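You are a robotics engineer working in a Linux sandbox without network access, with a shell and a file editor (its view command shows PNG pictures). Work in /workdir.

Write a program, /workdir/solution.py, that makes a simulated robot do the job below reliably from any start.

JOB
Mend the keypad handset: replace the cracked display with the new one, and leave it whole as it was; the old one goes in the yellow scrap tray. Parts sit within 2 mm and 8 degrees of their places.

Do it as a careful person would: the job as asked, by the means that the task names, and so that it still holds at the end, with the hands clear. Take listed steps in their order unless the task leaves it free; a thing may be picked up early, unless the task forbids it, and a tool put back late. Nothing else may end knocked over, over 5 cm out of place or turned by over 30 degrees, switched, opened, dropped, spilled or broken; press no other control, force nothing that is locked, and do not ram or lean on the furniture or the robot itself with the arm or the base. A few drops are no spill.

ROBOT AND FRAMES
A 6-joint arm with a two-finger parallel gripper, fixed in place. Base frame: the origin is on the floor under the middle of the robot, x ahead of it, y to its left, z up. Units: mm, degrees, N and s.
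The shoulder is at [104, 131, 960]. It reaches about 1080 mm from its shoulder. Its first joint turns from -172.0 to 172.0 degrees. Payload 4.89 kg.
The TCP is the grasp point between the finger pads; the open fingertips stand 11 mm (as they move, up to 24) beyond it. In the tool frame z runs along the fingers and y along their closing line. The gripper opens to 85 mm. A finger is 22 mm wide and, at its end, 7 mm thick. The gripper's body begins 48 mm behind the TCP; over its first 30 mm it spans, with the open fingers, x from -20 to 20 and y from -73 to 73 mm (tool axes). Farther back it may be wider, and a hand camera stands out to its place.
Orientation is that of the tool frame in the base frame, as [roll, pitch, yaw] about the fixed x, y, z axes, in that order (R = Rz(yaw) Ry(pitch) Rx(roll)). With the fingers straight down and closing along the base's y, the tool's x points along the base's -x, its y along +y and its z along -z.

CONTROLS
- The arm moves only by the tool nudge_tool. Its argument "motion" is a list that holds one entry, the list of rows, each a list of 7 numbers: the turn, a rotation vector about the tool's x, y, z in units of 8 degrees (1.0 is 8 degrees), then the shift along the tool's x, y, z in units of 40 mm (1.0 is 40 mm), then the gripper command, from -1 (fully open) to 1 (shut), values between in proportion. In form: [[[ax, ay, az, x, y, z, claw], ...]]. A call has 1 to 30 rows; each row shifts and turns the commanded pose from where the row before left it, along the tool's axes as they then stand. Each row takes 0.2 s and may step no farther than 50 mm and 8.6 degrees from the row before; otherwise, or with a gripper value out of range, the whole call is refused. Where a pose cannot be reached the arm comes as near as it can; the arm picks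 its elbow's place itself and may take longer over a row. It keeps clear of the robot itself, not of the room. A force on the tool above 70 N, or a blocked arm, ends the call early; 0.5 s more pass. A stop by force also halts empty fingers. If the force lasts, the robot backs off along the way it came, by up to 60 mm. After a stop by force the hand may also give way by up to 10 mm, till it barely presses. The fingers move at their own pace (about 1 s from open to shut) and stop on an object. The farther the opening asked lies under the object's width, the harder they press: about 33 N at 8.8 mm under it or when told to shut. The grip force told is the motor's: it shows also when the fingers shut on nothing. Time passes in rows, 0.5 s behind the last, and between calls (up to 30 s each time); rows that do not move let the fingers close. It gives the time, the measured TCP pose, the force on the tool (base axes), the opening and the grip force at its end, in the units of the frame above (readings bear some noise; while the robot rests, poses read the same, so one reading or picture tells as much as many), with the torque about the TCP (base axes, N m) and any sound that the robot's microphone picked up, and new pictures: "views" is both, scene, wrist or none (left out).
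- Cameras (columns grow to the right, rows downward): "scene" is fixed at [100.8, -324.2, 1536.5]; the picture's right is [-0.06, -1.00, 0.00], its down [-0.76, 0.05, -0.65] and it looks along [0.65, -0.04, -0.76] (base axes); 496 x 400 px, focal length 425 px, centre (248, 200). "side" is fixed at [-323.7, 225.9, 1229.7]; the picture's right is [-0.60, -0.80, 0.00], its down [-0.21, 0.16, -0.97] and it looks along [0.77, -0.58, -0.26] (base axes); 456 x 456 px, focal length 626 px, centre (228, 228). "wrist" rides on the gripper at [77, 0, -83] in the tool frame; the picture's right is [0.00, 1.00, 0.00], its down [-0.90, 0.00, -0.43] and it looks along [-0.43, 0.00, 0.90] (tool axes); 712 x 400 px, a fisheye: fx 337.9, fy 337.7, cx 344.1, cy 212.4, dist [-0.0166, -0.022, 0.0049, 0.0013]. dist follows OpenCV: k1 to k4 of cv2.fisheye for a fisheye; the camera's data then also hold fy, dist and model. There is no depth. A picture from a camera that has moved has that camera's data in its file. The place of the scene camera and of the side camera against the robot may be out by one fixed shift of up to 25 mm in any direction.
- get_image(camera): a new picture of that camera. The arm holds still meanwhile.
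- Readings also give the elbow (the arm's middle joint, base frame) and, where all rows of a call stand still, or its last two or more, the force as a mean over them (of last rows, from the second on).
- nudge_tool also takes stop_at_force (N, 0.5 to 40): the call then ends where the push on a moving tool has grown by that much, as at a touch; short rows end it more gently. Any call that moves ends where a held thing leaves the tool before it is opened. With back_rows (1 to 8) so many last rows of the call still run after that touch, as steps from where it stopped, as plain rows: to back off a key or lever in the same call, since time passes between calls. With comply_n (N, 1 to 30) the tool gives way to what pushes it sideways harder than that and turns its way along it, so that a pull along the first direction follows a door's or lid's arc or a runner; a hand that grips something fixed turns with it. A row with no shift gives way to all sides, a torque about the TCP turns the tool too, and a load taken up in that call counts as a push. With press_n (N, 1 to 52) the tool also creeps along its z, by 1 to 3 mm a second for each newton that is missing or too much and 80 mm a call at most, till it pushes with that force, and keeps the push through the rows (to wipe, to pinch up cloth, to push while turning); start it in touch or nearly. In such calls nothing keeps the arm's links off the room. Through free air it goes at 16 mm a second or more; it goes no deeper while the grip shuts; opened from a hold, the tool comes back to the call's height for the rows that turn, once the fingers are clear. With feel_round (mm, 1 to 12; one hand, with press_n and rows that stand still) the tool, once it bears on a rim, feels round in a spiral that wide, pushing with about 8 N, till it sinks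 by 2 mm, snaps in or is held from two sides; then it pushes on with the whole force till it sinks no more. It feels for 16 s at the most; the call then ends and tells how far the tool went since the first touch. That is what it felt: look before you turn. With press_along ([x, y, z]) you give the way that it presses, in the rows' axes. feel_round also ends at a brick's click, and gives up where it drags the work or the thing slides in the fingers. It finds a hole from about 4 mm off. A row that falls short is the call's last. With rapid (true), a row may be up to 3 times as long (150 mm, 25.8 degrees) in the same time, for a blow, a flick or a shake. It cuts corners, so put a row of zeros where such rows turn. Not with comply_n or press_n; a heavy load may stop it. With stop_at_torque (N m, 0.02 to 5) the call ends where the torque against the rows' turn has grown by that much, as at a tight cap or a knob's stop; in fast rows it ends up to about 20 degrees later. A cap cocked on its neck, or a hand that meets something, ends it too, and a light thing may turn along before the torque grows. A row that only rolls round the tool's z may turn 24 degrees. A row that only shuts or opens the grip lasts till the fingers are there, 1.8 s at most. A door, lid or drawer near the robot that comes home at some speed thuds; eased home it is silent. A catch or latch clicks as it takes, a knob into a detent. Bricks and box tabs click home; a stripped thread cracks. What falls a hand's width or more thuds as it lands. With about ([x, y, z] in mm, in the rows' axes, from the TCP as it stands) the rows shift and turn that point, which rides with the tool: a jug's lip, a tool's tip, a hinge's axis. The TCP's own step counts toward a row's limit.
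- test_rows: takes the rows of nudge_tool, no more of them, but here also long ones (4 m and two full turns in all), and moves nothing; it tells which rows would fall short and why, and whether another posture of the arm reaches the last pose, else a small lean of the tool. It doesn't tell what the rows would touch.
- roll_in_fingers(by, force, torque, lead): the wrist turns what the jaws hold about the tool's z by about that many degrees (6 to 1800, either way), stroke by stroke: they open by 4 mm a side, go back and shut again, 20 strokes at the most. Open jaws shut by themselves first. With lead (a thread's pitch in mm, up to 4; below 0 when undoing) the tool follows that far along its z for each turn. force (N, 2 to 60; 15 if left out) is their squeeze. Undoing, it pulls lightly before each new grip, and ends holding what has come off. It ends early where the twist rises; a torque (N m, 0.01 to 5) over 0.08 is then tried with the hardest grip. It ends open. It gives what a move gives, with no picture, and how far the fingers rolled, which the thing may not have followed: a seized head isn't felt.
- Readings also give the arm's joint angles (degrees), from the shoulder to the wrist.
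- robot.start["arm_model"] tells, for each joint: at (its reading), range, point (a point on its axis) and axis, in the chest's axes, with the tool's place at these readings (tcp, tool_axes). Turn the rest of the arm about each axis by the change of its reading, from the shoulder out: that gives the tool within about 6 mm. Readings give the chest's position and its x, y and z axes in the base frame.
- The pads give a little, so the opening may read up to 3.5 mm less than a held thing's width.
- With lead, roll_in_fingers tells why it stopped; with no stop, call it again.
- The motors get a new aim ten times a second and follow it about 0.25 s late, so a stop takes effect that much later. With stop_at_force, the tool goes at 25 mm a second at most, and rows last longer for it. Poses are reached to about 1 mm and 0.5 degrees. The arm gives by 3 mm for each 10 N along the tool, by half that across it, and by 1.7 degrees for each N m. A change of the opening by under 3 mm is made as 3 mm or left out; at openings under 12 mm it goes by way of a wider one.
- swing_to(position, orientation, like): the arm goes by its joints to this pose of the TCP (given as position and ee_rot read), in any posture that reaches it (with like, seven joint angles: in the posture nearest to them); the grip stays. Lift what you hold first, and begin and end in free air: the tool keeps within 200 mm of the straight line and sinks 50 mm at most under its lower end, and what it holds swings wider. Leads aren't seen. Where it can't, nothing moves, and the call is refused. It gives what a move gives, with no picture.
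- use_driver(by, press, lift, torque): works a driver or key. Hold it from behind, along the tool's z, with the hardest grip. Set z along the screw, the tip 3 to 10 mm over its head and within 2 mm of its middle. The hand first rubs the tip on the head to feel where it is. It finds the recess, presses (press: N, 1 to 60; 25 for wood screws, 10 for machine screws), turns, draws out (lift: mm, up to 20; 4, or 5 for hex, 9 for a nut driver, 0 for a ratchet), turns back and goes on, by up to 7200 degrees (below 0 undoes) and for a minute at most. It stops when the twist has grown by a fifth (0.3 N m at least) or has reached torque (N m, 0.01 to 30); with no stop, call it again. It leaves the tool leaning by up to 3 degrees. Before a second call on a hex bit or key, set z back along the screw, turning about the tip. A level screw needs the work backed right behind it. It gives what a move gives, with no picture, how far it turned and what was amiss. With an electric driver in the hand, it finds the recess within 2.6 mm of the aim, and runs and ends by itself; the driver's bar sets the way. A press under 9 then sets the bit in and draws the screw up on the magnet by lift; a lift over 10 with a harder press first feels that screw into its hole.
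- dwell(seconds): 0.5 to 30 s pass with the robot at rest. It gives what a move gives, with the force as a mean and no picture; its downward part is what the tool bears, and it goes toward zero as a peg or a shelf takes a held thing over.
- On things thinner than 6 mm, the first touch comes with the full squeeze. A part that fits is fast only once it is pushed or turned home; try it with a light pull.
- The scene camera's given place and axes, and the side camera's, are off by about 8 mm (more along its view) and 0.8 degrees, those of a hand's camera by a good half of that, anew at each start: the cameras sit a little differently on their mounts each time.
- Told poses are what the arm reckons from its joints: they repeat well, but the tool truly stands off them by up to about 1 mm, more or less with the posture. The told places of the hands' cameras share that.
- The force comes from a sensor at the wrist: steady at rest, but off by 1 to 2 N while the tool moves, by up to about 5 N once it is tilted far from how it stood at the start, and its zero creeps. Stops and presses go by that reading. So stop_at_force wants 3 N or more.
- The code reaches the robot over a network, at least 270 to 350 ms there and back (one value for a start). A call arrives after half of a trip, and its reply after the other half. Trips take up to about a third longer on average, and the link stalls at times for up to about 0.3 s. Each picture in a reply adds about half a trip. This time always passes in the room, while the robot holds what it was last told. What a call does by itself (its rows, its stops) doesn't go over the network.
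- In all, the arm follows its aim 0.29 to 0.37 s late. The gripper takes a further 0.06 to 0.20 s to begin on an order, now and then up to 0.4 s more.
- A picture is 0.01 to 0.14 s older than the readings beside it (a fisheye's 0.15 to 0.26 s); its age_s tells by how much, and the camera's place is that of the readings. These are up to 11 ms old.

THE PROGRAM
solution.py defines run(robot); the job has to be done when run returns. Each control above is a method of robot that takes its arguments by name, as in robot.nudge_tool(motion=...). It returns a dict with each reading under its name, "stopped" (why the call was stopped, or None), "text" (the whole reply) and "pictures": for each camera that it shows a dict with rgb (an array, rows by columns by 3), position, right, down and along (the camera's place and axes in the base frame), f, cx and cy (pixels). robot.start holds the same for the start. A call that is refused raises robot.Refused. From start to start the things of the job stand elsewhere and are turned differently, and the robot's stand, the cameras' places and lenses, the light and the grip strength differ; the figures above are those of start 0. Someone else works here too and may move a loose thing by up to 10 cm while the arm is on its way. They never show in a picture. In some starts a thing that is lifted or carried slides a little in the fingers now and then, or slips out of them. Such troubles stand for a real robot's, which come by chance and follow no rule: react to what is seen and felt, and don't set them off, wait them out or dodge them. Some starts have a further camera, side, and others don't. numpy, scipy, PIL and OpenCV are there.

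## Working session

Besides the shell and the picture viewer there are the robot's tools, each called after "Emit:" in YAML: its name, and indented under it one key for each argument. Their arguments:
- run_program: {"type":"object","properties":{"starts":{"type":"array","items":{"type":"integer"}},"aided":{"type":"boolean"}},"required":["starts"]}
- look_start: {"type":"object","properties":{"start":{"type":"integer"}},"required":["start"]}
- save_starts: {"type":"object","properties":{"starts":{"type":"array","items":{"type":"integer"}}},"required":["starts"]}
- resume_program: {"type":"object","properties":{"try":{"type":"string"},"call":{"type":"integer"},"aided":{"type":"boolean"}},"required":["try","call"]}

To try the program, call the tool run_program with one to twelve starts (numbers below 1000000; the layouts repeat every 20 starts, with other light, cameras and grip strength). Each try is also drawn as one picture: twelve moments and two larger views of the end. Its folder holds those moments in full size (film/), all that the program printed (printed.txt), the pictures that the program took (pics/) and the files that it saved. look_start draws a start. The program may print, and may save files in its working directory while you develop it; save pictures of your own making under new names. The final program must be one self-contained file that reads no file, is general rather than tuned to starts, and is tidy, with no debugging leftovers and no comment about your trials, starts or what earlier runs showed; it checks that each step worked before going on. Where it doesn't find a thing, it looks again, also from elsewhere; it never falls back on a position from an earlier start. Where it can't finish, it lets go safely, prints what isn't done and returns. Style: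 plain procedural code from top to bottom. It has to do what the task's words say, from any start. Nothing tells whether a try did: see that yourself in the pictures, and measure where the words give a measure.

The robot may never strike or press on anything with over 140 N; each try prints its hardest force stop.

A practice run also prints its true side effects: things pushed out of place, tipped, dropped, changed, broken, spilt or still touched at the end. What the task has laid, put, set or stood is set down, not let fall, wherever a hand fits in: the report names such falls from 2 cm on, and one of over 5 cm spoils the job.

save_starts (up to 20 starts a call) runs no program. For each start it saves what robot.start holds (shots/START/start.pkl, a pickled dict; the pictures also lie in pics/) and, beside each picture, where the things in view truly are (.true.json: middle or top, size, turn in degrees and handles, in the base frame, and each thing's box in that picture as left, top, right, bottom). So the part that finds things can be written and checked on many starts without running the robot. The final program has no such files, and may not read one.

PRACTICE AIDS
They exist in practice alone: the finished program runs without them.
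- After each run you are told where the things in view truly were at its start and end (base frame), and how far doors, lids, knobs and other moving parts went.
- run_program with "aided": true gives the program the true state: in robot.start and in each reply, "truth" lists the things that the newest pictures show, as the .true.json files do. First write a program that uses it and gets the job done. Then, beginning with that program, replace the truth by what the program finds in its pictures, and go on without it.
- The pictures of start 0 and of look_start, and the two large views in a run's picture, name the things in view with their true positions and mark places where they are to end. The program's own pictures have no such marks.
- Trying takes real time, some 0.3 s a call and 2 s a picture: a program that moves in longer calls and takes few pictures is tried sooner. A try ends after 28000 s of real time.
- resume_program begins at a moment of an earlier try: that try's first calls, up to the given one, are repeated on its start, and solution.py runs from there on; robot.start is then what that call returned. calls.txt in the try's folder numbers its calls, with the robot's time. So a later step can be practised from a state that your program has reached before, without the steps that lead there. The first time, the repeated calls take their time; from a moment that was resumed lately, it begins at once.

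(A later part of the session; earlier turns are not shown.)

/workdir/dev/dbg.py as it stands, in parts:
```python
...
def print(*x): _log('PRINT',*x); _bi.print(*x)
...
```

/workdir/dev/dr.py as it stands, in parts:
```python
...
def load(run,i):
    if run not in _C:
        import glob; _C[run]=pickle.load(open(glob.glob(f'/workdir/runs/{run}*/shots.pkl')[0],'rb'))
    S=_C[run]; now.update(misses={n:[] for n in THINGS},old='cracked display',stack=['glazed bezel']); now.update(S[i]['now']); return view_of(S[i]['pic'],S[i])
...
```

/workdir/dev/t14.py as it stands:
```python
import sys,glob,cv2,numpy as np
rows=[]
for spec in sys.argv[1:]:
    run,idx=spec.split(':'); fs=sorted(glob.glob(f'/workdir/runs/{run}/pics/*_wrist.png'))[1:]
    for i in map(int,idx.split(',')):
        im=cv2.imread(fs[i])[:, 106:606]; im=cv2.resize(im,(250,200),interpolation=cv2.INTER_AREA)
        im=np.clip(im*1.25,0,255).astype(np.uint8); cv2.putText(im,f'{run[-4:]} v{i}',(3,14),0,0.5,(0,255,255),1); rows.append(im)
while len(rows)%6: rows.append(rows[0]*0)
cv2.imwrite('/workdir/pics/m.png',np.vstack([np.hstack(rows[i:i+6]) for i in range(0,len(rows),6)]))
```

Emit:
run_program:
  starts: [400,402,406,409,411,422]

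```text
start 400: the program ran to its end; ended at 269 s after 122 calls; force stops 0; side effects: none; picture: runs/035_start400/film.png
truly, at the start (base frame, mm): rubber keypad middle [635.0, -444.0, 769.0], turned 180.0 degrees; new display middle [525.0, -418.0, 752.0], turned -177.0 degrees; white display bezel middle [635.0, -496.0, 768.0], turned 180.0 degrees; clear display window middle [635.0, -496.0, 771.0], turned 180.0 degrees; red front cover middle [635.0, -473.0, 769.0], turned 180.0 degrees; cracked display middle [635.0, -496.0, 767.0], turned 180.0 degrees; scrap top [790.0, -398.0, 747.0], turned 180.0 degrees
truly, at the end (base frame, mm): rubber keypad middle [635.0, -445.0, 769.0], turned -180.0 degrees; new display middle [525.0, -418.0, 752.0], turned -177.0 degrees; white display bezel middle [483.0, -478.0, 746.0], turned 180.0 degrees; clear display window middle [483.0, -478.0, 749.0], turned 180.0 degrees; red front cover middle [737.0, -513.0, 747.0], turned 180.0 degrees; cracked display middle [788.0, -399.0, 749.0], turned -180.0 degrees; scrap top [790.0, -398.0, 747.0], turned 180.0 degrees; yellow scrap tray middle [790.0, -398.0, 752.0], turned 180.0 degrees; clamped keypad handset middle [635.0, -473.0, 755.0], turned -180.0 degrees; green parts mat middle [635.0, -463.0, 745.0], turned -180.0 degrees; keypad handset leaflet middle [606.0, -755.0, 873.0], turned -172.0 degrees
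Traceback (most recent call last):
  File "solution.py", line 1086, in run
    try: (_exp if '_exp' in globals() else _run)(_Rob(robot))
         ~~~~~~~~~~~~~~~~~~~~~~~~~~~~~~~~~~~~~~~^^^^^^^^^^^^^
  File "solution.py", line 1116, in _exp
    _run(robot)
    ~~~~^^^^^^^
  File "solution.py", line 1003, in run
    outcome = mend()
  File "solution.py", line 977, in mend
    scrap()
    ~~~~~^^
  File "solution.py", line 1120, in scrap
    _scrap(); raise KeyError('end of experiment')
              ^^^^^^^^^^^^^^^^^^^^^^^^^^^^^^^^^^^
KeyError: 'end of experiment'

start 402: the program ran to its end; ended at 259 s after 113 calls; force stops 0; side effects: none; picture: runs/035_start402/film.png
truly, at the start (base frame, mm): rubber keypad middle [685.0, -544.0, 769.0], turned 180.0 degrees; new display middle [575.0, -518.0, 752.0], turned -177.0 degrees; white display bezel middle [685.0, -596.0, 768.0], turned 180.0 degrees; clear display window middle [685.0, -596.0, 771.0], turned 180.0 degrees; red front cover middle [685.0, -573.0, 769.0], turned 180.0 degrees; cracked display middle [685.0, -596.0, 767.0], turned 180.0 degrees; scrap top [840.0, -498.0, 747.0], turned 180.0 degrees; green parts mat middle [685.0, -563.0, 745.0], turned 180.0 degrees; clamped keypad handset middle [685.0, -573.0, 755.0], turned 180.0 degrees
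truly, at the end (base frame, mm): rubber keypad middle [685.0, -545.0, 769.0], turned -180.0 degrees; new display middle [575.0, -518.0, 752.0], turned -177.0 degrees; white display bezel middle [532.0, -575.0, 746.0], turned -180.0 degrees; clear display window middle [532.0, -575.0, 749.0], turned -180.0 degrees; red front cover middle [533.0, -460.0, 747.0], turned -90.0 degrees; cracked display middle [820.0, -485.0, 749.0], turned -180.0 degrees; scrap top [840.0, -498.0, 747.0], turned 180.0 degrees; yellow scrap tray middle [840.0, -498.0, 752.0], turned 180.0 degrees; clamped keypad handset middle [685.0, -573.0, 755.0], turned -180.0 degrees; green parts mat middle [685.0, -563.0, 745.0], turned -180.0 degrees; keypad handset leaflet middle [651.0, -852.0, 873.0], turned 178.0 degrees
Traceback (most recent call last):
  File "solution.py", line 1086, in run
    try: (_exp if '_exp' in globals() else _run)(_Rob(robot))
         ~~~~~~~~~~~~~~~~~~~~~~~~~~~~~~~~~~~~~~~^^^^^^^^^^^^^
  File "solution.py", line 1116, in _exp
    _run(robot)
    ~~~~^^^^^^^
  File "solution.py", line 1003, in run
    outcome = mend()
  File "solution.py", line 977, in mend
    scrap()
    ~~~~~^^
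  File "solution.py", line 1120, in scrap
    _scrap(); raise KeyError('end of experiment')
              ^^^^^^^^^^^^^^^^^^^^^^^^^^^^^^^^^^^
KeyError: 'end of experiment'

start 406: the program ran to its end; ended at 249 s after 108 calls; force stops 0; side effects: none; picture: runs/035_start406/film.png
truly, at the start (base frame, mm): rubber keypad middle [535.0, -494.0, 769.0], turned 180.0 degrees; new display middle [425.0, -468.0, 752.0], turned -177.0 degrees; white display bezel middle [535.0, -546.0, 768.0], turned 180.0 degrees; clear display window middle [535.0, -546.0, 771.0], turned 180.0 degrees; red front cover middle [535.0, -523.0, 769.0], turned 180.0 degrees; cracked display middle [535.0, -546.0, 767.0], turned 180.0 degrees; scrap top [690.0, -448.0, 747.0], turned 180.0 degrees; yellow scrap tray middle [690.0, -448.0, 752.0], turned 180.0 degrees
truly, at the end (base frame, mm): rubber keypad middle [535.0, -495.0, 769.0], turned 180.0 degrees; new display middle [425.0, -468.0, 752.0], turned -177.0 degrees; white display bezel middle [382.0, -527.0, 746.0], turned 180.0 degrees; clear display window middle [382.0, -527.0, 749.0], turned 180.0 degrees; red front cover middle [637.0, -562.0, 747.0], turned -180.0 degrees; cracked display middle [689.0, -448.0, 749.0], turned 180.0 degrees; scrap top [690.0, -448.0, 747.0], turned -180.0 degrees; yellow scrap tray middle [690.0, -448.0, 752.0], turned -180.0 degrees; clamped keypad handset middle [535.0, -523.0, 755.0], turned 180.0 degrees; green parts mat middle [535.0, -513.0, 745.0], turned 180.0 degrees; keypad handset leaflet middle [499.0, -795.0, 873.0], turned 171.0 degrees
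Traceback (most recent call last):
  File "solution.py", line 1086, in run
    try: (_exp if '_exp' in globals() else _run)(_Rob(robot))
         ~~~~~~~~~~~~~~~~~~~~~~~~~~~~~~~~~~~~~~~^^^^^^^^^^^^^
  File "solution.py", line 1116, in _exp
    _run(robot)
    ~~~~^^^^^^^
  File "solution.py", line 1003, in run
    outcome = mend()
  File "solution.py", line 977, in mend
    scrap()
    ~~~~~^^
  File "solution.py", line 1120, in scrap
    _scrap(); raise KeyError('end of experiment')
              ^^^^^^^^^^^^^^^^^^^^^^^^^^^^^^^^^^^
KeyError: 'end of experiment'

start 409: the program ran to its end; ended at 211 s after 94 calls; force stops 0; side effects: none; picture: runs/035_start409/film.png
truly, at the start (base frame, mm): rubber keypad middle [535.0, -444.0, 769.0], turned 180.0 degrees; new display middle [425.0, -418.0, 752.0], turned -177.0 degrees; white display bezel middle [535.0, -496.0, 768.0], turned 180.0 degrees; clear display window middle [535.0, -496.0, 771.0], turned 180.0 degrees; red front cover middle [535.0, -473.0, 769.0], turned 180.0 degrees; cracked display middle [535.0, -496.0, 767.0], turned 180.0 degrees; scrap top [690.0, -398.0, 747.0], turned 180.0 degrees
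truly, at the end (base frame, mm): rubber keypad middle [535.0, -445.0, 769.0], turned 180.0 degrees; new display middle [425.0, -418.0, 752.0], turned -177.0 degrees; white display bezel middle [381.0, -479.0, 746.0], turned -180.0 degrees; clear display window middle [382.0, -479.0, 749.0], turned -180.0 degrees; red front cover middle [637.0, -518.0, 747.0], turned 180.0 degrees; cracked display middle [689.0, -397.0, 749.0], turned 180.0 degrees; scrap top [690.0, -398.0, 747.0], turned 180.0 degrees; yellow scrap tray middle [690.0, -398.0, 752.0], turned 180.0 degrees; clamped keypad handset middle [535.0, -473.0, 755.0], turned 180.0 degrees; green parts mat middle [535.0, -463.0, 745.0], turned 180.0 degrees; keypad handset leaflet middle [543.0, -769.0, 873.0], turned -169.0 degrees; stripped phone chassis middle [535.0, -618.0, 475.0], turned 180.0 degrees; aluminium phone mould middle [535.0, -618.0, 473.0], turned 180.0 degrees
Traceback (most recent call last):
  File "solution.py", line 1086, in run
    try: (_exp if '_exp' in globals() else _run)(_Rob(robot))
         ~~~~~~~~~~~~~~~~~~~~~~~~~~~~~~~~~~~~~~~^^^^^^^^^^^^^
  File "solution.py", line 1116, in _exp
    _run(robot)
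    ~~~~^^^^^^^
  File "solution.py", line 1003, in run
    outcome = mend()
  File "solution.py", line 977, in mend
    scrap()
    ~~~~~^^
  File "solution.py", line 1120, in scrap
    _scrap(); raise KeyError('end of experiment')
              ^^^^^^^^^^^^^^^^^^^^^^^^^^^^^^^^^^^
KeyError: 'end of experiment'

start 411: the program ran to its end; ended at 203 s after 90 calls; force stops 0; side effects: none; picture: runs/035_start411/film.png
truly, at the start (base frame, mm): rubber keypad middle [485.0, -544.0, 769.0], turned 180.0 degrees; new display middle [375.0, -518.0, 752.0], turned -177.0 degrees; white display bezel middle [485.0, -596.0, 768.0], turned 180.0 degrees; clear display window middle [485.0, -596.0, 771.0], turned 180.0 degrees; red front cover middle [485.0, -573.0, 769.0], turned 180.0 degrees; cracked display middle [485.0, -596.0, 767.0], turned 180.0 degrees; scrap top [640.0, -498.0, 747.0], turned 180.0 degrees
truly, at the end (base frame, mm): rubber keypad middle [485.0, -545.0, 769.0], turned -180.0 degrees; new display middle [375.0, -518.0, 752.0], turned -177.0 degrees; white display bezel middle [332.0, -577.0, 746.0], turned -179.0 degrees; clear display window middle [332.0, -577.0, 749.0], turned -179.0 degrees; red front cover middle [587.0, -619.0, 747.0], turned -180.0 degrees; cracked display middle [641.0, -498.0, 749.0], turned 180.0 degrees; scrap top [640.0, -498.0, 747.0], turned 180.0 degrees; yellow scrap tray middle [640.0, -498.0, 752.0], turned 180.0 degrees; clamped keypad handset middle [485.0, -573.0, 755.0], turned -180.0 degrees; green parts mat middle [485.0, -563.0, 745.0], turned 180.0 degrees; keypad handset leaflet middle [400.0, -847.0, 873.0], turned 176.0 degrees
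Traceback (most recent call last):
  File "solution.py", line 1086, in run
    try: (_exp if '_exp' in globals() else _run)(_Rob(robot))
         ~~~~~~~~~~~~~~~~~~~~~~~~~~~~~~~~~~~~~~~^^^^^^^^^^^^^
  File "solution.py", line 1116, in _exp
    _run(robot)
    ~~~~^^^^^^^
  File "solution.py", line 1003, in run
    outcome = mend()
  File "solution.py", line 977, in mend
    scrap()
    ~~~~~^^
  File "solution.py", line 1120, in scrap
    _scrap(); raise KeyError('end of experiment')
              ^^^^^^^^^^^^^^^^^^^^^^^^^^^^^^^^^^^
KeyError: 'end of experiment'

start 422: the program ran to its end; ended at 247 s after 108 calls; force stops 0; side effects: none; picture: runs/035_start422/film.png
truly, at the start (base frame, mm): rubber keypad middle [685.0, -544.0, 769.0], turned 180.0 degrees; new display middle [575.0, -518.0, 752.0], turned -177.0 degrees; white display bezel middle [685.0, -596.0, 768.0], turned 180.0 degrees; clear display window middle [685.0, -596.0, 771.0], turned 180.0 degrees; red front cover middle [685.0, -573.0, 769.0], turned 180.0 degrees; cracked display middle [685.0, -596.0, 767.0], turned 180.0 degrees; scrap top [840.0, -498.0, 747.0], turned 180.0 degrees; red phone middle [40.0, -751.0, 807.0], turned 180.0 degrees; blue phone middle [-38.0, -751.0, 807.0], turned -180.0 degrees; yellow phone middle [-116.0, -751.0, 807.0], turned 180.0 degrees
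truly, at the end (base frame, mm): rubber keypad middle [685.0, -545.0, 769.0], turned 180.0 degrees; new display middle [575.0, -518.0, 752.0], turned -177.0 degrees; white display bezel middle [532.0, -577.0, 746.0], turned -180.0 degrees; clear display window middle [532.0, -577.0, 749.0], turned -180.0 degrees; red front cover middle [614.0, -460.0, 747.0], turned -90.0 degrees; cracked display middle [819.0, -486.0, 749.0], turned -180.0 degrees; scrap top [840.0, -498.0, 747.0], turned 180.0 degrees; yellow scrap tray middle [840.0, -498.0, 752.0], turned 180.0 degrees; clamped keypad handset middle [685.0, -573.0, 755.0], turned 180.0 degrees; green parts mat middle [685.0, -563.0, 745.0], turned 180.0 degrees; keypad handset leaflet middle [651.0, -852.0, 873.0], turned 178.0 degrees
Traceback (most recent call last):
  File "solution.py", line 1086, in run
    try: (_exp if '_exp' in globals() else _run)(_Rob(robot))
         ~~~~~~~~~~~~~~~~~~~~~~~~~~~~~~~~~~~~~~~^^^^^^^^^^^^^
  File "solution.py", line 1116, in _exp
    _run(robot)
    ~~~~^^^^^^^
  File "solution.py", line 1003, in run
    outcome = mend()
  File "solution.py", line 977, in mend
    scrap()
    ~~~~~^^
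  File "solution.py", line 1120, in scrap
    _scrap(); raise KeyError('end of experiment')
              ^^^^^^^^^^^^^^^^^^^^^^^^^^^^^^^^^^^
KeyError: 'end of experiment'
```

```bash
cd /workdir && cat dev/p1.py dev/p2.py > solution.py && python3 -c "import solution" && awk 'length>120' solution.py | wc -l && diff dev/final1.py solution.py; cp solution.py dev/final2.py; md5sum solution.py
```

```text
0
807c807,810
<     """By how much the hand has to rise at this pose to graze over everything, the rails on the mat included."""
---
>     """By how much the hand has to rise at this pose to graze over everything, the rails on the mat included.
> 
>     The cracked display stays over the height of the tray's walls all the way, in case the tray has been moved.
>     """
811c814,815
<     return (np.maximum(ground(points, name), board() + MAT + 8) - points[:, 2]).max()
---
>     least = board() + MAT + (18 if name == 'cracked display' else 8)
>     return (np.maximum(ground(points, name), least) - points[:, 2]).max()
e707281142e1e666f61e13e8805a67c0  solution.py
```

Emit:
run_program:
  starts: [7012,7033,7054,7075,7096,7117,7138,7159,7162,7184,7206,7231]

```text
start 7012: the program ran to its end; ended at 406 s after 219 calls; force stops 0; side effects: none; picture: runs/036_start7012/film.png
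truly, at the start (base frame, mm): rubber keypad middle [635.0, -494.0, 769.0], turned 180.0 degrees; new display middle [525.0, -468.0, 752.0], turned -177.0 degrees; white display bezel middle [635.0, -546.0, 768.0], turned 180.0 degrees; clear display window middle [635.0, -546.0, 771.0], turned 180.0 degrees; red front cover middle [635.0, -523.0, 769.0], turned 180.0 degrees; cracked display middle [635.0, -546.0, 767.0], turned 180.0 degrees; scrap top [790.0, -448.0, 747.0], turned 180.0 degrees
truly, at the end (base frame, mm): rubber keypad middle [635.0, -495.0, 769.0], turned -180.0 degrees; new display middle [635.0, -546.0, 767.0], turned -180.0 degrees; white display bezel middle [635.0, -546.0, 768.0], turned -180.0 degrees; clear display window middle [636.0, -546.0, 771.0], turned -180.0 degrees; red front cover middle [635.0, -523.0, 769.0], turned 180.0 degrees; cracked display middle [790.0, -448.0, 749.0], turned -180.0 degrees; scrap top [790.0, -448.0, 747.0], turned -180.0 degrees; clamped keypad handset middle [635.0, -523.0, 755.0], turned -180.0 degrees; green parts mat middle [635.0, -513.0, 745.0], turned -180.0 degrees; yellow scrap tray middle [790.0, -448.0, 752.0], turned -180.0 degrees; keypad handset leaflet middle [622.0, -824.0, 873.0], turned 177.0 degrees
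Done: the new display is in, the cover has snapped on and the cracked display lies in the tray.

start 7033: the program ran to its end; ended at 415 s after 233 calls; force stops 0; side effects: none; picture: runs/036_start7033/film.png
truly, at the start (base frame, mm): rubber keypad middle [635.0, -494.0, 769.0], turned 180.0 degrees; new display middle [525.0, -468.0, 752.0], turned -177.0 degrees; white display bezel middle [635.0, -546.0, 768.0], turned 180.0 degrees; clear display window middle [635.0, -546.0, 771.0], turned 180.0 degrees; red front cover middle [635.0, -523.0, 769.0], turned 180.0 degrees; cracked display middle [635.0, -546.0, 767.0], turned 180.0 degrees; scrap top [790.0, -448.0, 747.0], turned 180.0 degrees; red phone middle [-10.0, -701.0, 807.0], turned 180.0 degrees
truly, at the end (base frame, mm): rubber keypad middle [635.0, -495.0, 769.0], turned 180.0 degrees; new display middle [635.0, -546.0, 767.0], turned -180.0 degrees; white display bezel middle [635.0, -546.0, 768.0], turned 180.0 degrees; clear display window middle [635.0, -546.0, 771.0], turned -180.0 degrees; red front cover middle [635.0, -523.0, 769.0], turned -180.0 degrees; cracked display middle [790.0, -448.0, 749.0], turned 180.0 degrees; scrap top [790.0, -448.0, 747.0], turned 180.0 degrees; clamped keypad handset middle [635.0, -523.0, 755.0], turned 180.0 degrees; green parts mat middle [635.0, -513.0, 745.0], turned 180.0 degrees; yellow scrap tray middle [790.0, -448.0, 752.0], turned 180.0 degrees; keypad handset leaflet middle [613.0, -810.0, 873.0], turned -172.0 degrees
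Done: the new display is in, the cover has snapped on and the cracked display lies in the tray.

start 7054: the program ran to its end; ended at 387 s after 200 calls; force stops 0; side effects: none; picture: runs/036_start7054/film.png
truly, at the start (base frame, mm): rubber keypad middle [635.0, -444.0, 769.0], turned 180.0 degrees; new display middle [525.0, -418.0, 752.0], turned -177.0 degrees; white display bezel middle [635.0, -496.0, 768.0], turned 180.0 degrees; clear display window middle [635.0, -496.0, 771.0], turned 180.0 degrees; red front cover middle [635.0, -473.0, 769.0], turned 180.0 degrees; cracked display middle [635.0, -496.0, 767.0], turned 180.0 degrees; scrap top [790.0, -398.0, 747.0], turned 180.0 degrees
truly, at the end (base frame, mm): rubber keypad middle [635.0, -444.0, 769.0], turned 180.0 degrees; new display middle [635.0, -496.0, 767.0], turned -180.0 degrees; white display bezel middle [635.0, -495.0, 768.0], turned 180.0 degrees; clear display window middle [635.0, -495.0, 771.0], turned 180.0 degrees; red front cover middle [635.0, -473.0, 769.0], turned 180.0 degrees; cracked display middle [790.0, -398.0, 749.0], turned 180.0 degrees; scrap top [790.0, -398.0, 747.0], turned -180.0 degrees; clamped keypad handset middle [635.0, -473.0, 755.0], turned 180.0 degrees; green parts mat middle [635.0, -463.0, 745.0], turned -180.0 degrees; yellow scrap tray middle [790.0, -398.0, 752.0], turned -180.0 degrees; keypad handset leaflet middle [713.0, -781.0, 873.0], turned -175.0 degrees
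Done: the new display is in, the cover has snapped on and the cracked display lies in the tray.

start 7075: the program ran to its end; ended at 356 s after 194 calls; force stops 0; side effects: none; picture: runs/036_start7075/film.png
truly, at the start (base frame, mm): rubber keypad middle [635.0, -444.0, 769.0], turned 180.0 degrees; new display middle [525.0, -418.0, 752.0], turned -177.0 degrees; white display bezel middle [635.0, -496.0, 768.0], turned 180.0 degrees; clear display window middle [635.0, -496.0, 771.0], turned 180.0 degrees; red front cover middle [635.0, -473.0, 769.0], turned 180.0 degrees; cracked display middle [635.0, -496.0, 767.0], turned 180.0 degrees; scrap top [790.0, -398.0, 747.0], turned 180.0 degrees
truly, at the end (base frame, mm): rubber keypad middle [635.0, -445.0, 769.0], turned 180.0 degrees; new display middle [635.0, -496.0, 767.0], turned -180.0 degrees; white display bezel middle [635.0, -496.0, 768.0], turned 180.0 degrees; clear display window middle [635.0, -496.0, 771.0], turned 180.0 degrees; red front cover middle [635.0, -473.0, 769.0], turned 180.0 degrees; cracked display middle [790.0, -398.0, 749.0], turned -180.0 degrees; scrap top [790.0, -398.0, 747.0], turned 180.0 degrees; clamped keypad handset middle [635.0, -473.0, 755.0], turned 180.0 degrees; green parts mat middle [635.0, -463.0, 745.0], turned 180.0 degrees; yellow scrap tray middle [790.0, -398.0, 752.0], turned 180.0 degrees; keypad handset leaflet middle [703.0, -768.0, 873.0], turned -174.0 degrees
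Done: the new display is in, the cover has snapped on and the cracked display lies in the tray.

start 7096: the program ran to its end; ended at 397 s after 211 calls; force stops 0; side effects: none; picture: runs/036_start7096/film.png
truly, at the start (base frame, mm): rubber keypad middle [585.0, -444.0, 769.0], turned 180.0 degrees; new display middle [475.0, -418.0, 752.0], turned -177.0 degrees; white display bezel middle [585.0, -496.0, 768.0], turned 180.0 degrees; clear display window middle [585.0, -496.0, 771.0], turned 180.0 degrees; red front cover middle [585.0, -473.0, 769.0], turned 180.0 degrees; cracked display middle [585.0, -496.0, 767.0], turned 180.0 degrees; scrap top [740.0, -398.0, 747.0], turned 180.0 degrees
truly, at the end (base frame, mm): rubber keypad middle [585.0, -445.0, 769.0], turned -180.0 degrees; new display middle [585.0, -496.0, 767.0], turned 180.0 degrees; white display bezel middle [585.0, -496.0, 768.0], turned -180.0 degrees; clear display window middle [585.0, -496.0, 771.0], turned -180.0 degrees; red front cover middle [585.0, -473.0, 769.0], turned 180.0 degrees; cracked display middle [740.0, -397.0, 749.0], turned -180.0 degrees; scrap top [740.0, -398.0, 747.0], turned 180.0 degrees; clamped keypad handset middle [585.0, -473.0, 755.0], turned -180.0 degrees; green parts mat middle [585.0, -463.0, 745.0], turned -180.0 degrees; yellow scrap tray middle [740.0, -398.0, 752.0], turned 180.0 degrees; keypad handset leaflet middle [560.0, -768.0, 873.0], turned -164.0 degrees
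Done: the new display is in, the cover has snapped on and the cracked display lies in the tray.

start 7117: the program ran to its end; ended at 370 s after 198 calls; force stops 0; side effects: none; picture: runs/036_start7117/film.png
truly, at the start (base frame, mm): rubber keypad middle [635.0, -494.0, 769.0], turned 180.0 degrees; new display middle [525.0, -468.0, 752.0], turned -177.0 degrees; white display bezel middle [635.0, -546.0, 768.0], turned 180.0 degrees; clear display window middle [635.0, -546.0, 771.0], turned 180.0 degrees; red front cover middle [635.0, -523.0, 769.0], turned 180.0 degrees; cracked display middle [635.0, -546.0, 767.0], turned 180.0 degrees; scrap top [790.0, -448.0, 747.0], turned 180.0 degrees; red phone middle [-10.0, -701.0, 807.0], turned 180.0 degrees; blue phone middle [-88.0, -701.0, 807.0], turned -180.0 degrees; yellow phone middle [-166.0, -701.0, 807.0], turned 180.0 degrees
truly, at the end (base frame, mm): rubber keypad middle [635.0, -495.0, 769.0], turned -180.0 degrees; new display middle [635.0, -546.0, 767.0], turned -180.0 degrees; white display bezel middle [635.0, -546.0, 768.0], turned -180.0 degrees; clear display window middle [635.0, -545.0, 771.0], turned -180.0 degrees; red front cover middle [635.0, -523.0, 769.0], turned 180.0 degrees; cracked display middle [790.0, -448.0, 749.0], turned 180.0 degrees; scrap top [790.0, -448.0, 747.0], turned 180.0 degrees; clamped keypad handset middle [635.0, -523.0, 755.0], turned -180.0 degrees; green parts mat middle [635.0, -513.0, 745.0], turned -180.0 degrees; yellow scrap tray middle [790.0, -448.0, 752.0], turned 180.0 degrees; keypad handset leaflet middle [737.0, -828.0, 873.0], turned -163.0 degrees
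Done: the new display is in, the cover has snapped on and the cracked display lies in the tray.

start 7138: the program ran to its end; ended at 371 s after 198 calls; force stops 0; side effects: none; picture: runs/036_start7138/film.png
truly, at the start (base frame, mm): rubber keypad middle [635.0, -494.0, 769.0], turned 180.0 degrees; new display middle [525.0, -468.0, 752.0], turned -177.0 degrees; white display bezel middle [635.0, -546.0, 768.0], turned 180.0 degrees; clear display window middle [635.0, -546.0, 771.0], turned 180.0 degrees; red front cover middle [635.0, -523.0, 769.0], turned 180.0 degrees; cracked display middle [635.0, -546.0, 767.0], turned 180.0 degrees; scrap top [790.0, -448.0, 747.0], turned 180.0 degrees
truly, at the end (base frame, mm): rubber keypad middle [635.0, -495.0, 769.0], turned 180.0 degrees; new display middle [635.0, -546.0, 767.0], turned 180.0 degrees; white display bezel middle [636.0, -546.0, 768.0], turned -180.0 degrees; clear display window middle [635.0, -546.0, 771.0], turned -180.0 degrees; red front cover middle [635.0, -523.0, 769.0], turned 180.0 degrees; cracked display middle [789.0, -447.0, 749.0], turned -180.0 degrees; scrap top [790.0, -448.0, 747.0], turned 180.0 degrees; clamped keypad handset middle [635.0, -523.0, 755.0], turned 180.0 degrees; green parts mat middle [635.0, -513.0, 745.0], turned -180.0 degrees; yellow scrap tray middle [790.0, -448.0, 752.0], turned 180.0 degrees; keypad handset leaflet middle [624.0, -816.0, 873.0], turned 174.0 degrees
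Done: the new display is in, the cover has snapped on and the cracked display lies in the tray.

start 7159: the program ran to its end; ended at 341 s after 175 calls; force stops 0; side effects: none; picture: runs/036_start7159/film.png
truly, at the start (base frame, mm): rubber keypad middle [585.0, -444.0, 769.0], turned 180.0 degrees; new display middle [475.0, -418.0, 752.0], turned -177.0 degrees; white display bezel middle [585.0, -496.0, 768.0], turned 180.0 degrees; clear display window middle [585.0, -496.0, 771.0], turned 180.0 degrees; red front cover middle [585.0, -473.0, 769.0], turned 180.0 degrees; cracked display middle [585.0, -496.0, 767.0], turned 180.0 degrees; scrap top [740.0, -398.0, 747.0], turned 180.0 degrees; clamped keypad handset middle [585.0, -473.0, 755.0], turned 180.0 degrees; green parts mat middle [585.0, -463.0, 745.0], turned 180.0 degrees; keypad handset leaflet middle [497.0, -728.0, 873.0], turned -176.0 degrees; yellow scrap tray middle [740.0, -398.0, 752.0], turned 180.0 degrees
truly, at the end (base frame, mm): rubber keypad middle [585.0, -445.0, 769.0], turned -180.0 degrees; new display middle [585.0, -496.0, 767.0], turned 180.0 degrees; white display bezel middle [585.0, -496.0, 768.0], turned 180.0 degrees; clear display window middle [585.0, -496.0, 771.0], turned 180.0 degrees; red front cover middle [585.0, -473.0, 769.0], turned 180.0 degrees; cracked display middle [740.0, -398.0, 749.0], turned 180.0 degrees; scrap top [740.0, -398.0, 747.0], turned 180.0 degrees; clamped keypad handset middle [585.0, -473.0, 755.0], turned -180.0 degrees; green parts mat middle [585.0, -463.0, 745.0], turned -180.0 degrees; yellow scrap tray middle [740.0, -398.0, 752.0], turned 180.0 degrees; keypad handset leaflet middle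 [497.0, -728.0, 873.0], turned -176.0 degrees
Done: the new display is in, the cover has snapped on and the cracked display lies in the tray.

start 7162: the program ran to its end; ended at 379 s after 190 calls; force stops 0; side effects: none; picture: runs/036_start7162/film.png
truly, at the start (base frame, mm): rubber keypad middle [685.0, -544.0, 769.0], turned 180.0 degrees; new display middle [575.0, -518.0, 752.0], turned -177.0 degrees; clear display window middle [685.0, -596.0, 771.0], turned 180.0 degrees; red front cover middle [685.0, -573.0, 769.0], turned 180.0 degrees; cracked display middle [685.0, -596.0, 767.0], turned 180.0 degrees; scrap top [840.0, -498.0, 747.0], turned 180.0 degrees; red phone middle [40.0, -751.0, 807.0], turned 180.0 degrees; blue phone middle [-38.0, -751.0, 807.0], turned -180.0 degrees; yellow phone middle [-116.0, -751.0, 807.0], turned 180.0 degrees; white phone middle [-194.0, -751.0, 807.0], turned -180.0 degrees
truly, at the end (base frame, mm): rubber keypad middle [685.0, -545.0, 769.0], turned -180.0 degrees; new display middle [685.0, -596.0, 767.0], turned -180.0 degrees; white display bezel middle [686.0, -596.0, 768.0], turned -180.0 degrees; clear display window middle [686.0, -596.0, 771.0], turned 180.0 degrees; red front cover middle [685.0, -573.0, 769.0], turned -180.0 degrees; cracked display middle [820.0, -485.0, 749.0], turned 180.0 degrees; scrap top [840.0, -498.0, 747.0], turned 180.0 degrees; clamped keypad handset middle [685.0, -573.0, 755.0], turned -180.0 degrees; green parts mat middle [685.0, -563.0, 745.0], turned -180.0 degrees; yellow scrap tray middle [840.0, -498.0, 752.0], turned 180.0 degrees; keypad handset leaflet middle [651.0, -852.0, 873.0], turned 178.0 degrees
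Done: the new display is in, the cover has snapped on and the cracked display lies in the tray.

start 7184: the program ran to its end; ended at 370 s after 179 calls; force stops 0; side effects: none; picture: runs/036_start7184/film.png
truly, at the start (base frame, mm): rubber keypad middle [635.0, -544.0, 769.0], turned 180.0 degrees; new display middle [525.0, -518.0, 752.0], turned -177.0 degrees; white display bezel middle [635.0, -596.0, 768.0], turned 180.0 degrees; clear display window middle [635.0, -596.0, 771.0], turned 180.0 degrees; red front cover middle [635.0, -573.0, 769.0], turned 180.0 degrees; cracked display middle [635.0, -596.0, 767.0], turned 180.0 degrees; scrap top [790.0, -498.0, 747.0], turned 180.0 degrees; red phone middle [-10.0, -751.0, 807.0], turned 180.0 degrees; blue phone middle [-88.0, -751.0, 807.0], turned -180.0 degrees
truly, at the end (base frame, mm): rubber keypad middle [635.0, -545.0, 769.0], turned -180.0 degrees; new display middle [635.0, -596.0, 767.0], turned -180.0 degrees; white display bezel middle [635.0, -596.0, 768.0], turned 180.0 degrees; clear display window middle [635.0, -596.0, 771.0], turned 180.0 degrees; red front cover middle [635.0, -573.0, 769.0], turned -180.0 degrees; cracked display middle [789.0, -497.0, 749.0], turned -180.0 degrees; scrap top [790.0, -498.0, 747.0], turned 180.0 degrees; clamped keypad handset middle [635.0, -573.0, 755.0], turned -180.0 degrees; green parts mat middle [635.0, -563.0, 745.0], turned -180.0 degrees; yellow scrap tray middle [790.0, -498.0, 752.0], turned 180.0 degrees; keypad handset leaflet middle [648.0, -845.0, 873.0], turned 174.0 degrees
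Done: the new display is in, the cover has snapped on and the cracked display lies in the tray.

start 7206: the program ran to its end; ended at 380 s after 202 calls; force stops 0; side effects: none; picture: runs/036_start7206/film.png
truly, at the start (base frame, mm): rubber keypad middle [535.0, -494.0, 769.0], turned 180.0 degrees; new display middle [425.0, -468.0, 752.0], turned -177.0 degrees; white display bezel middle [535.0, -546.0, 768.0], turned 180.0 degrees; clear display window middle [535.0, -546.0, 771.0], turned 180.0 degrees; red front cover middle [535.0, -523.0, 769.0], turned 180.0 degrees; cracked display middle [535.0, -546.0, 767.0], turned 180.0 degrees; scrap top [690.0, -448.0, 747.0], turned 180.0 degrees; clamped keypad handset middle [535.0, -523.0, 755.0], turned 180.0 degrees; green parts mat middle [535.0, -513.0, 745.0], turned 180.0 degrees; keypad handset leaflet middle [499.0, -795.0, 873.0], turned 171.0 degrees; red phone middle [-110.0, -701.0, 807.0], turned 180.0 degrees
truly, at the end (base frame, mm): rubber keypad middle [535.0, -495.0, 769.0], turned 180.0 degrees; new display middle [535.0, -546.0, 767.0], turned 180.0 degrees; white display bezel middle [535.0, -546.0, 768.0], turned -180.0 degrees; clear display window middle [535.0, -546.0, 771.0], turned -180.0 degrees; red front cover middle [535.0, -523.0, 769.0], turned 180.0 degrees; cracked display middle [689.0, -448.0, 749.0], turned 180.0 degrees; scrap top [690.0, -448.0, 747.0], turned 180.0 degrees; clamped keypad handset middle [535.0, -523.0, 755.0], turned -180.0 degrees; green parts mat middle [535.0, -513.0, 745.0], turned -180.0 degrees; yellow scrap tray middle [690.0, -448.0, 752.0], turned 180.0 degrees; keypad handset leaflet middle [499.0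, -795.0, 873.0], turned 171.0 degrees
Done: the new display is in, the cover has snapped on and the cracked display lies in the tray.

start 7231: the program ran to its end; ended at 416 s after 214 calls; force stops 0; side effects: none; picture: runs/036_start7231/film.png
truly, at the start (base frame, mm): rubber keypad middle [485.0, -544.0, 769.0], turned 180.0 degrees; new display middle [375.0, -518.0, 752.0], turned -177.0 degrees; white display bezel middle [485.0, -596.0, 768.0], turned 180.0 degrees; clear display window middle [485.0, -596.0, 771.0], turned 180.0 degrees; red front cover middle [485.0, -573.0, 769.0], turned 180.0 degrees; cracked display middle [485.0, -596.0, 767.0], turned 180.0 degrees; scrap top [640.0, -498.0, 747.0], turned 180.0 degrees; yellow scrap tray middle [640.0, -498.0, 752.0], turned 180.0 degrees; clamped keypad handset middle [485.0, -573.0, 755.0], turned 180.0 degrees; green parts mat middle [485.0, -563.0, 745.0], turned 180.0 degrees
truly, at the end (base frame, mm): rubber keypad middle [485.0, -544.0, 769.0], turned 180.0 degrees; new display middle [485.0, -596.0, 767.0], turned 180.0 degrees; white display bezel middle [485.0, -595.0, 768.0], turned 180.0 degrees; clear display window middle [485.0, -595.0, 771.0], turned 180.0 degrees; red front cover middle [485.0, -573.0, 769.0], turned -180.0 degrees; cracked display middle [640.0, -498.0, 749.0], turned 180.0 degrees; scrap top [640.0, -498.0, 747.0], turned 180.0 degrees; clamped keypad handset middle [485.0, -573.0, 755.0], turned 180.0 degrees; green parts mat middle [485.0, -563.0, 745.0], turned 180.0 degrees; yellow scrap tray middle [640.0, -498.0, 752.0], turned 180.0 degrees; keypad handset leaflet middle [400.0, -847.0, 873.0], turned 176.0 degrees
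Done: the new display is in, the cover has snapped on and the cracked display lies in the tray.
```

```bash
cd /workdir && for d in runs/036_*; do echo -n "${d: -4}:$(grep -c get_image $d/calls.txt) "; done; echo; md5sum solution.py runs/036_start7012/solution.py
```

```text
7012:45 7033:43 7054:43 7075:41 7096:45 7117:41 7138:41 7159:41 7162:43 7184:41 7206:41 7231:43 
e707281142e1e666f61e13e8805a67c0  solution.py
e707281142e1e666f61e13e8805a67c0  runs/036_start7012/solution.py
```

```bash
cd /workdir && python3 - <<'E' > /tmp/specs
import glob,json,numpy as np
H={'7012':(635,-523),'7033':(635,-523),'7054':(635,-473),'7096':(585,-473),'7162':(685,-573),'7231':(485,-573),'7117':(635,-523)}
def seq(s): return np.array([json.load(open(f))['position'] for f in sorted(glob.glob(f'runs/036_start{s}/pics/*_wrist.json'))[1:]])-(*H[s],0)
ref=seq('7117')
for s in list(H)[:6]:
    p=seq(s); k=len(p)-41
    bad=np.linalg.norm(p[k:]-ref,axis=1)>30; last=np.nonzero(bad)[0]
    d=np.linalg.norm(p[:41]-ref,axis=1)>30; d[:18]=False
    if s=='7162': d[:23]=False; d[35:37]=False
    i=np.nonzero(d)[0][0]
    print(f'036_start{s}:'+','.join(str(min(len(p)-1,j)) for j in range(i-2,i+4)))
E
cat /tmp/specs | tr '\n' ' '; python3 dev/t14.py $(cat /tmp/specs)
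```

```text
036_start7012:27,28,29,30,31,32 036_start7033:23,24,25,26,27,28 036_start7054:18,19,20,21,22,23 036_start7096:27,28,29,30,31,32 036_start7162:23,24,25,26,27,28 036_start7231:35,36,37,38,39,40 
```

View /workdir/pics/m.png

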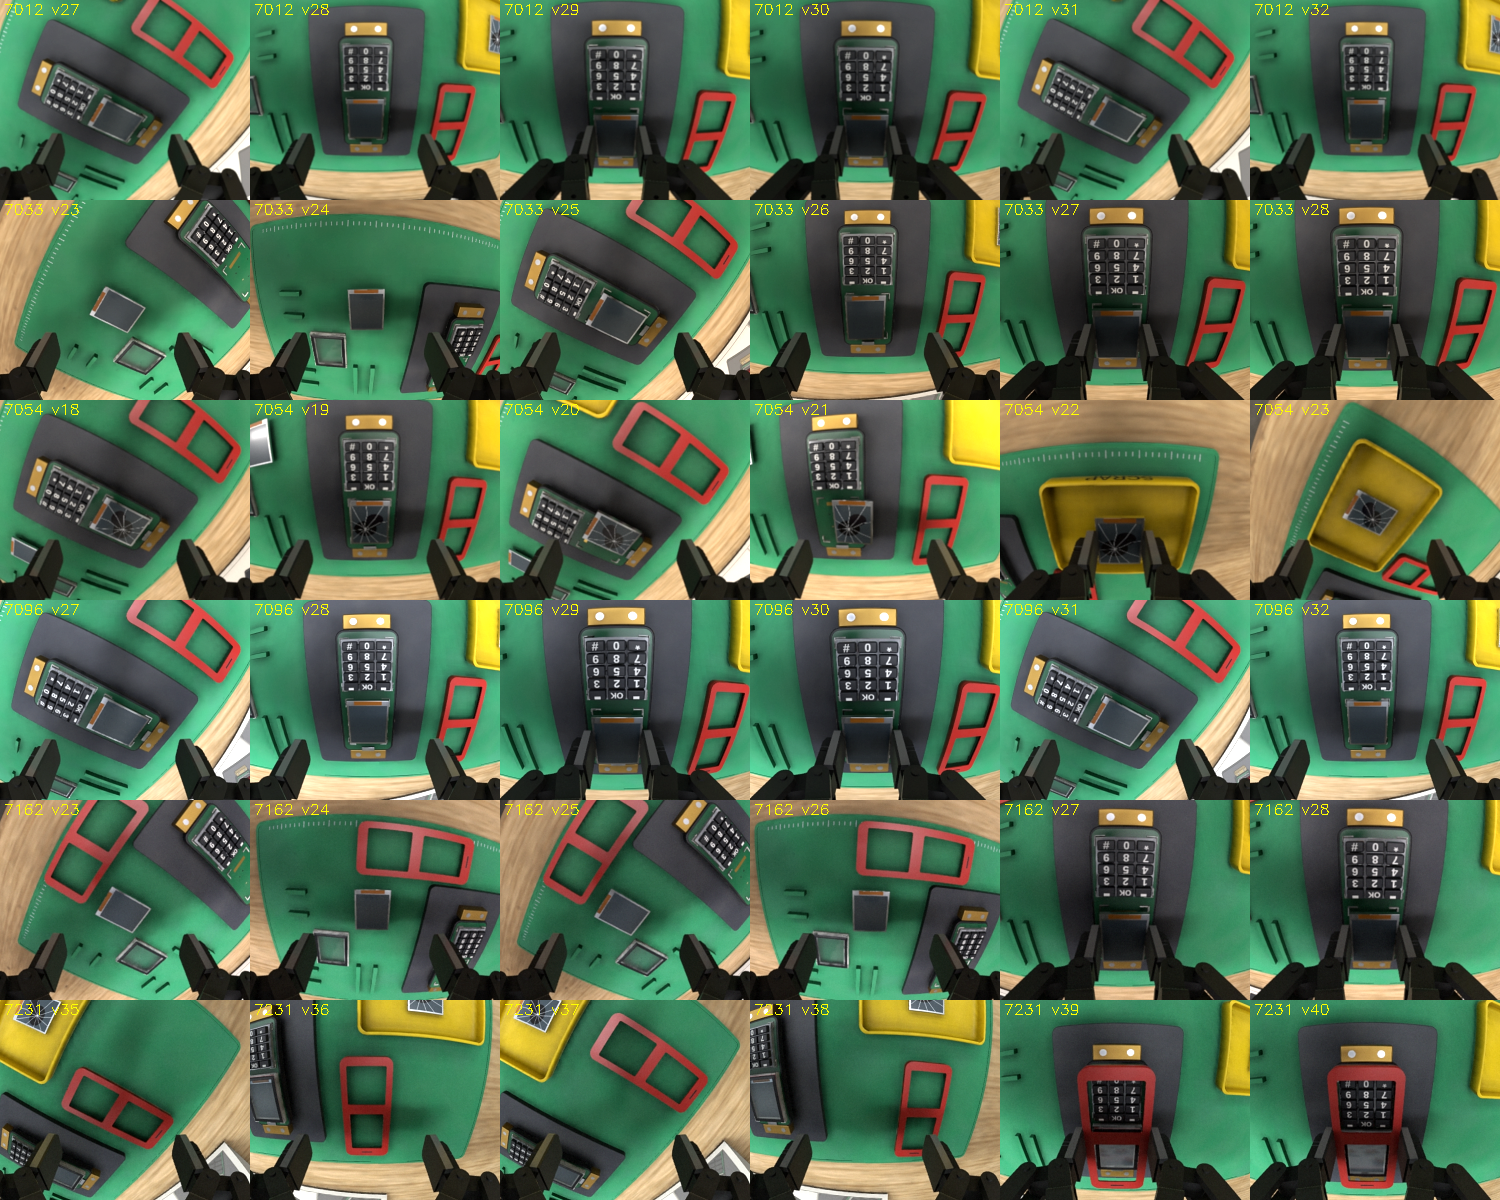

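```bash
cd /workdir && md5sum solution.py dev/final2.py && python3 -m py_compile solution.py && wc -l solution.py && grep -nE "open\(|np\.load|pickle|imread|imwrite|truth|dbg" solution.py; echo "grep rc=$?"
```

```text
e707281142e1e666f61e13e8805a67c0  solution.py
e707281142e1e666f61e13e8805a67c0  dev/final2.py
1011 solution.py
grep rc=1
```

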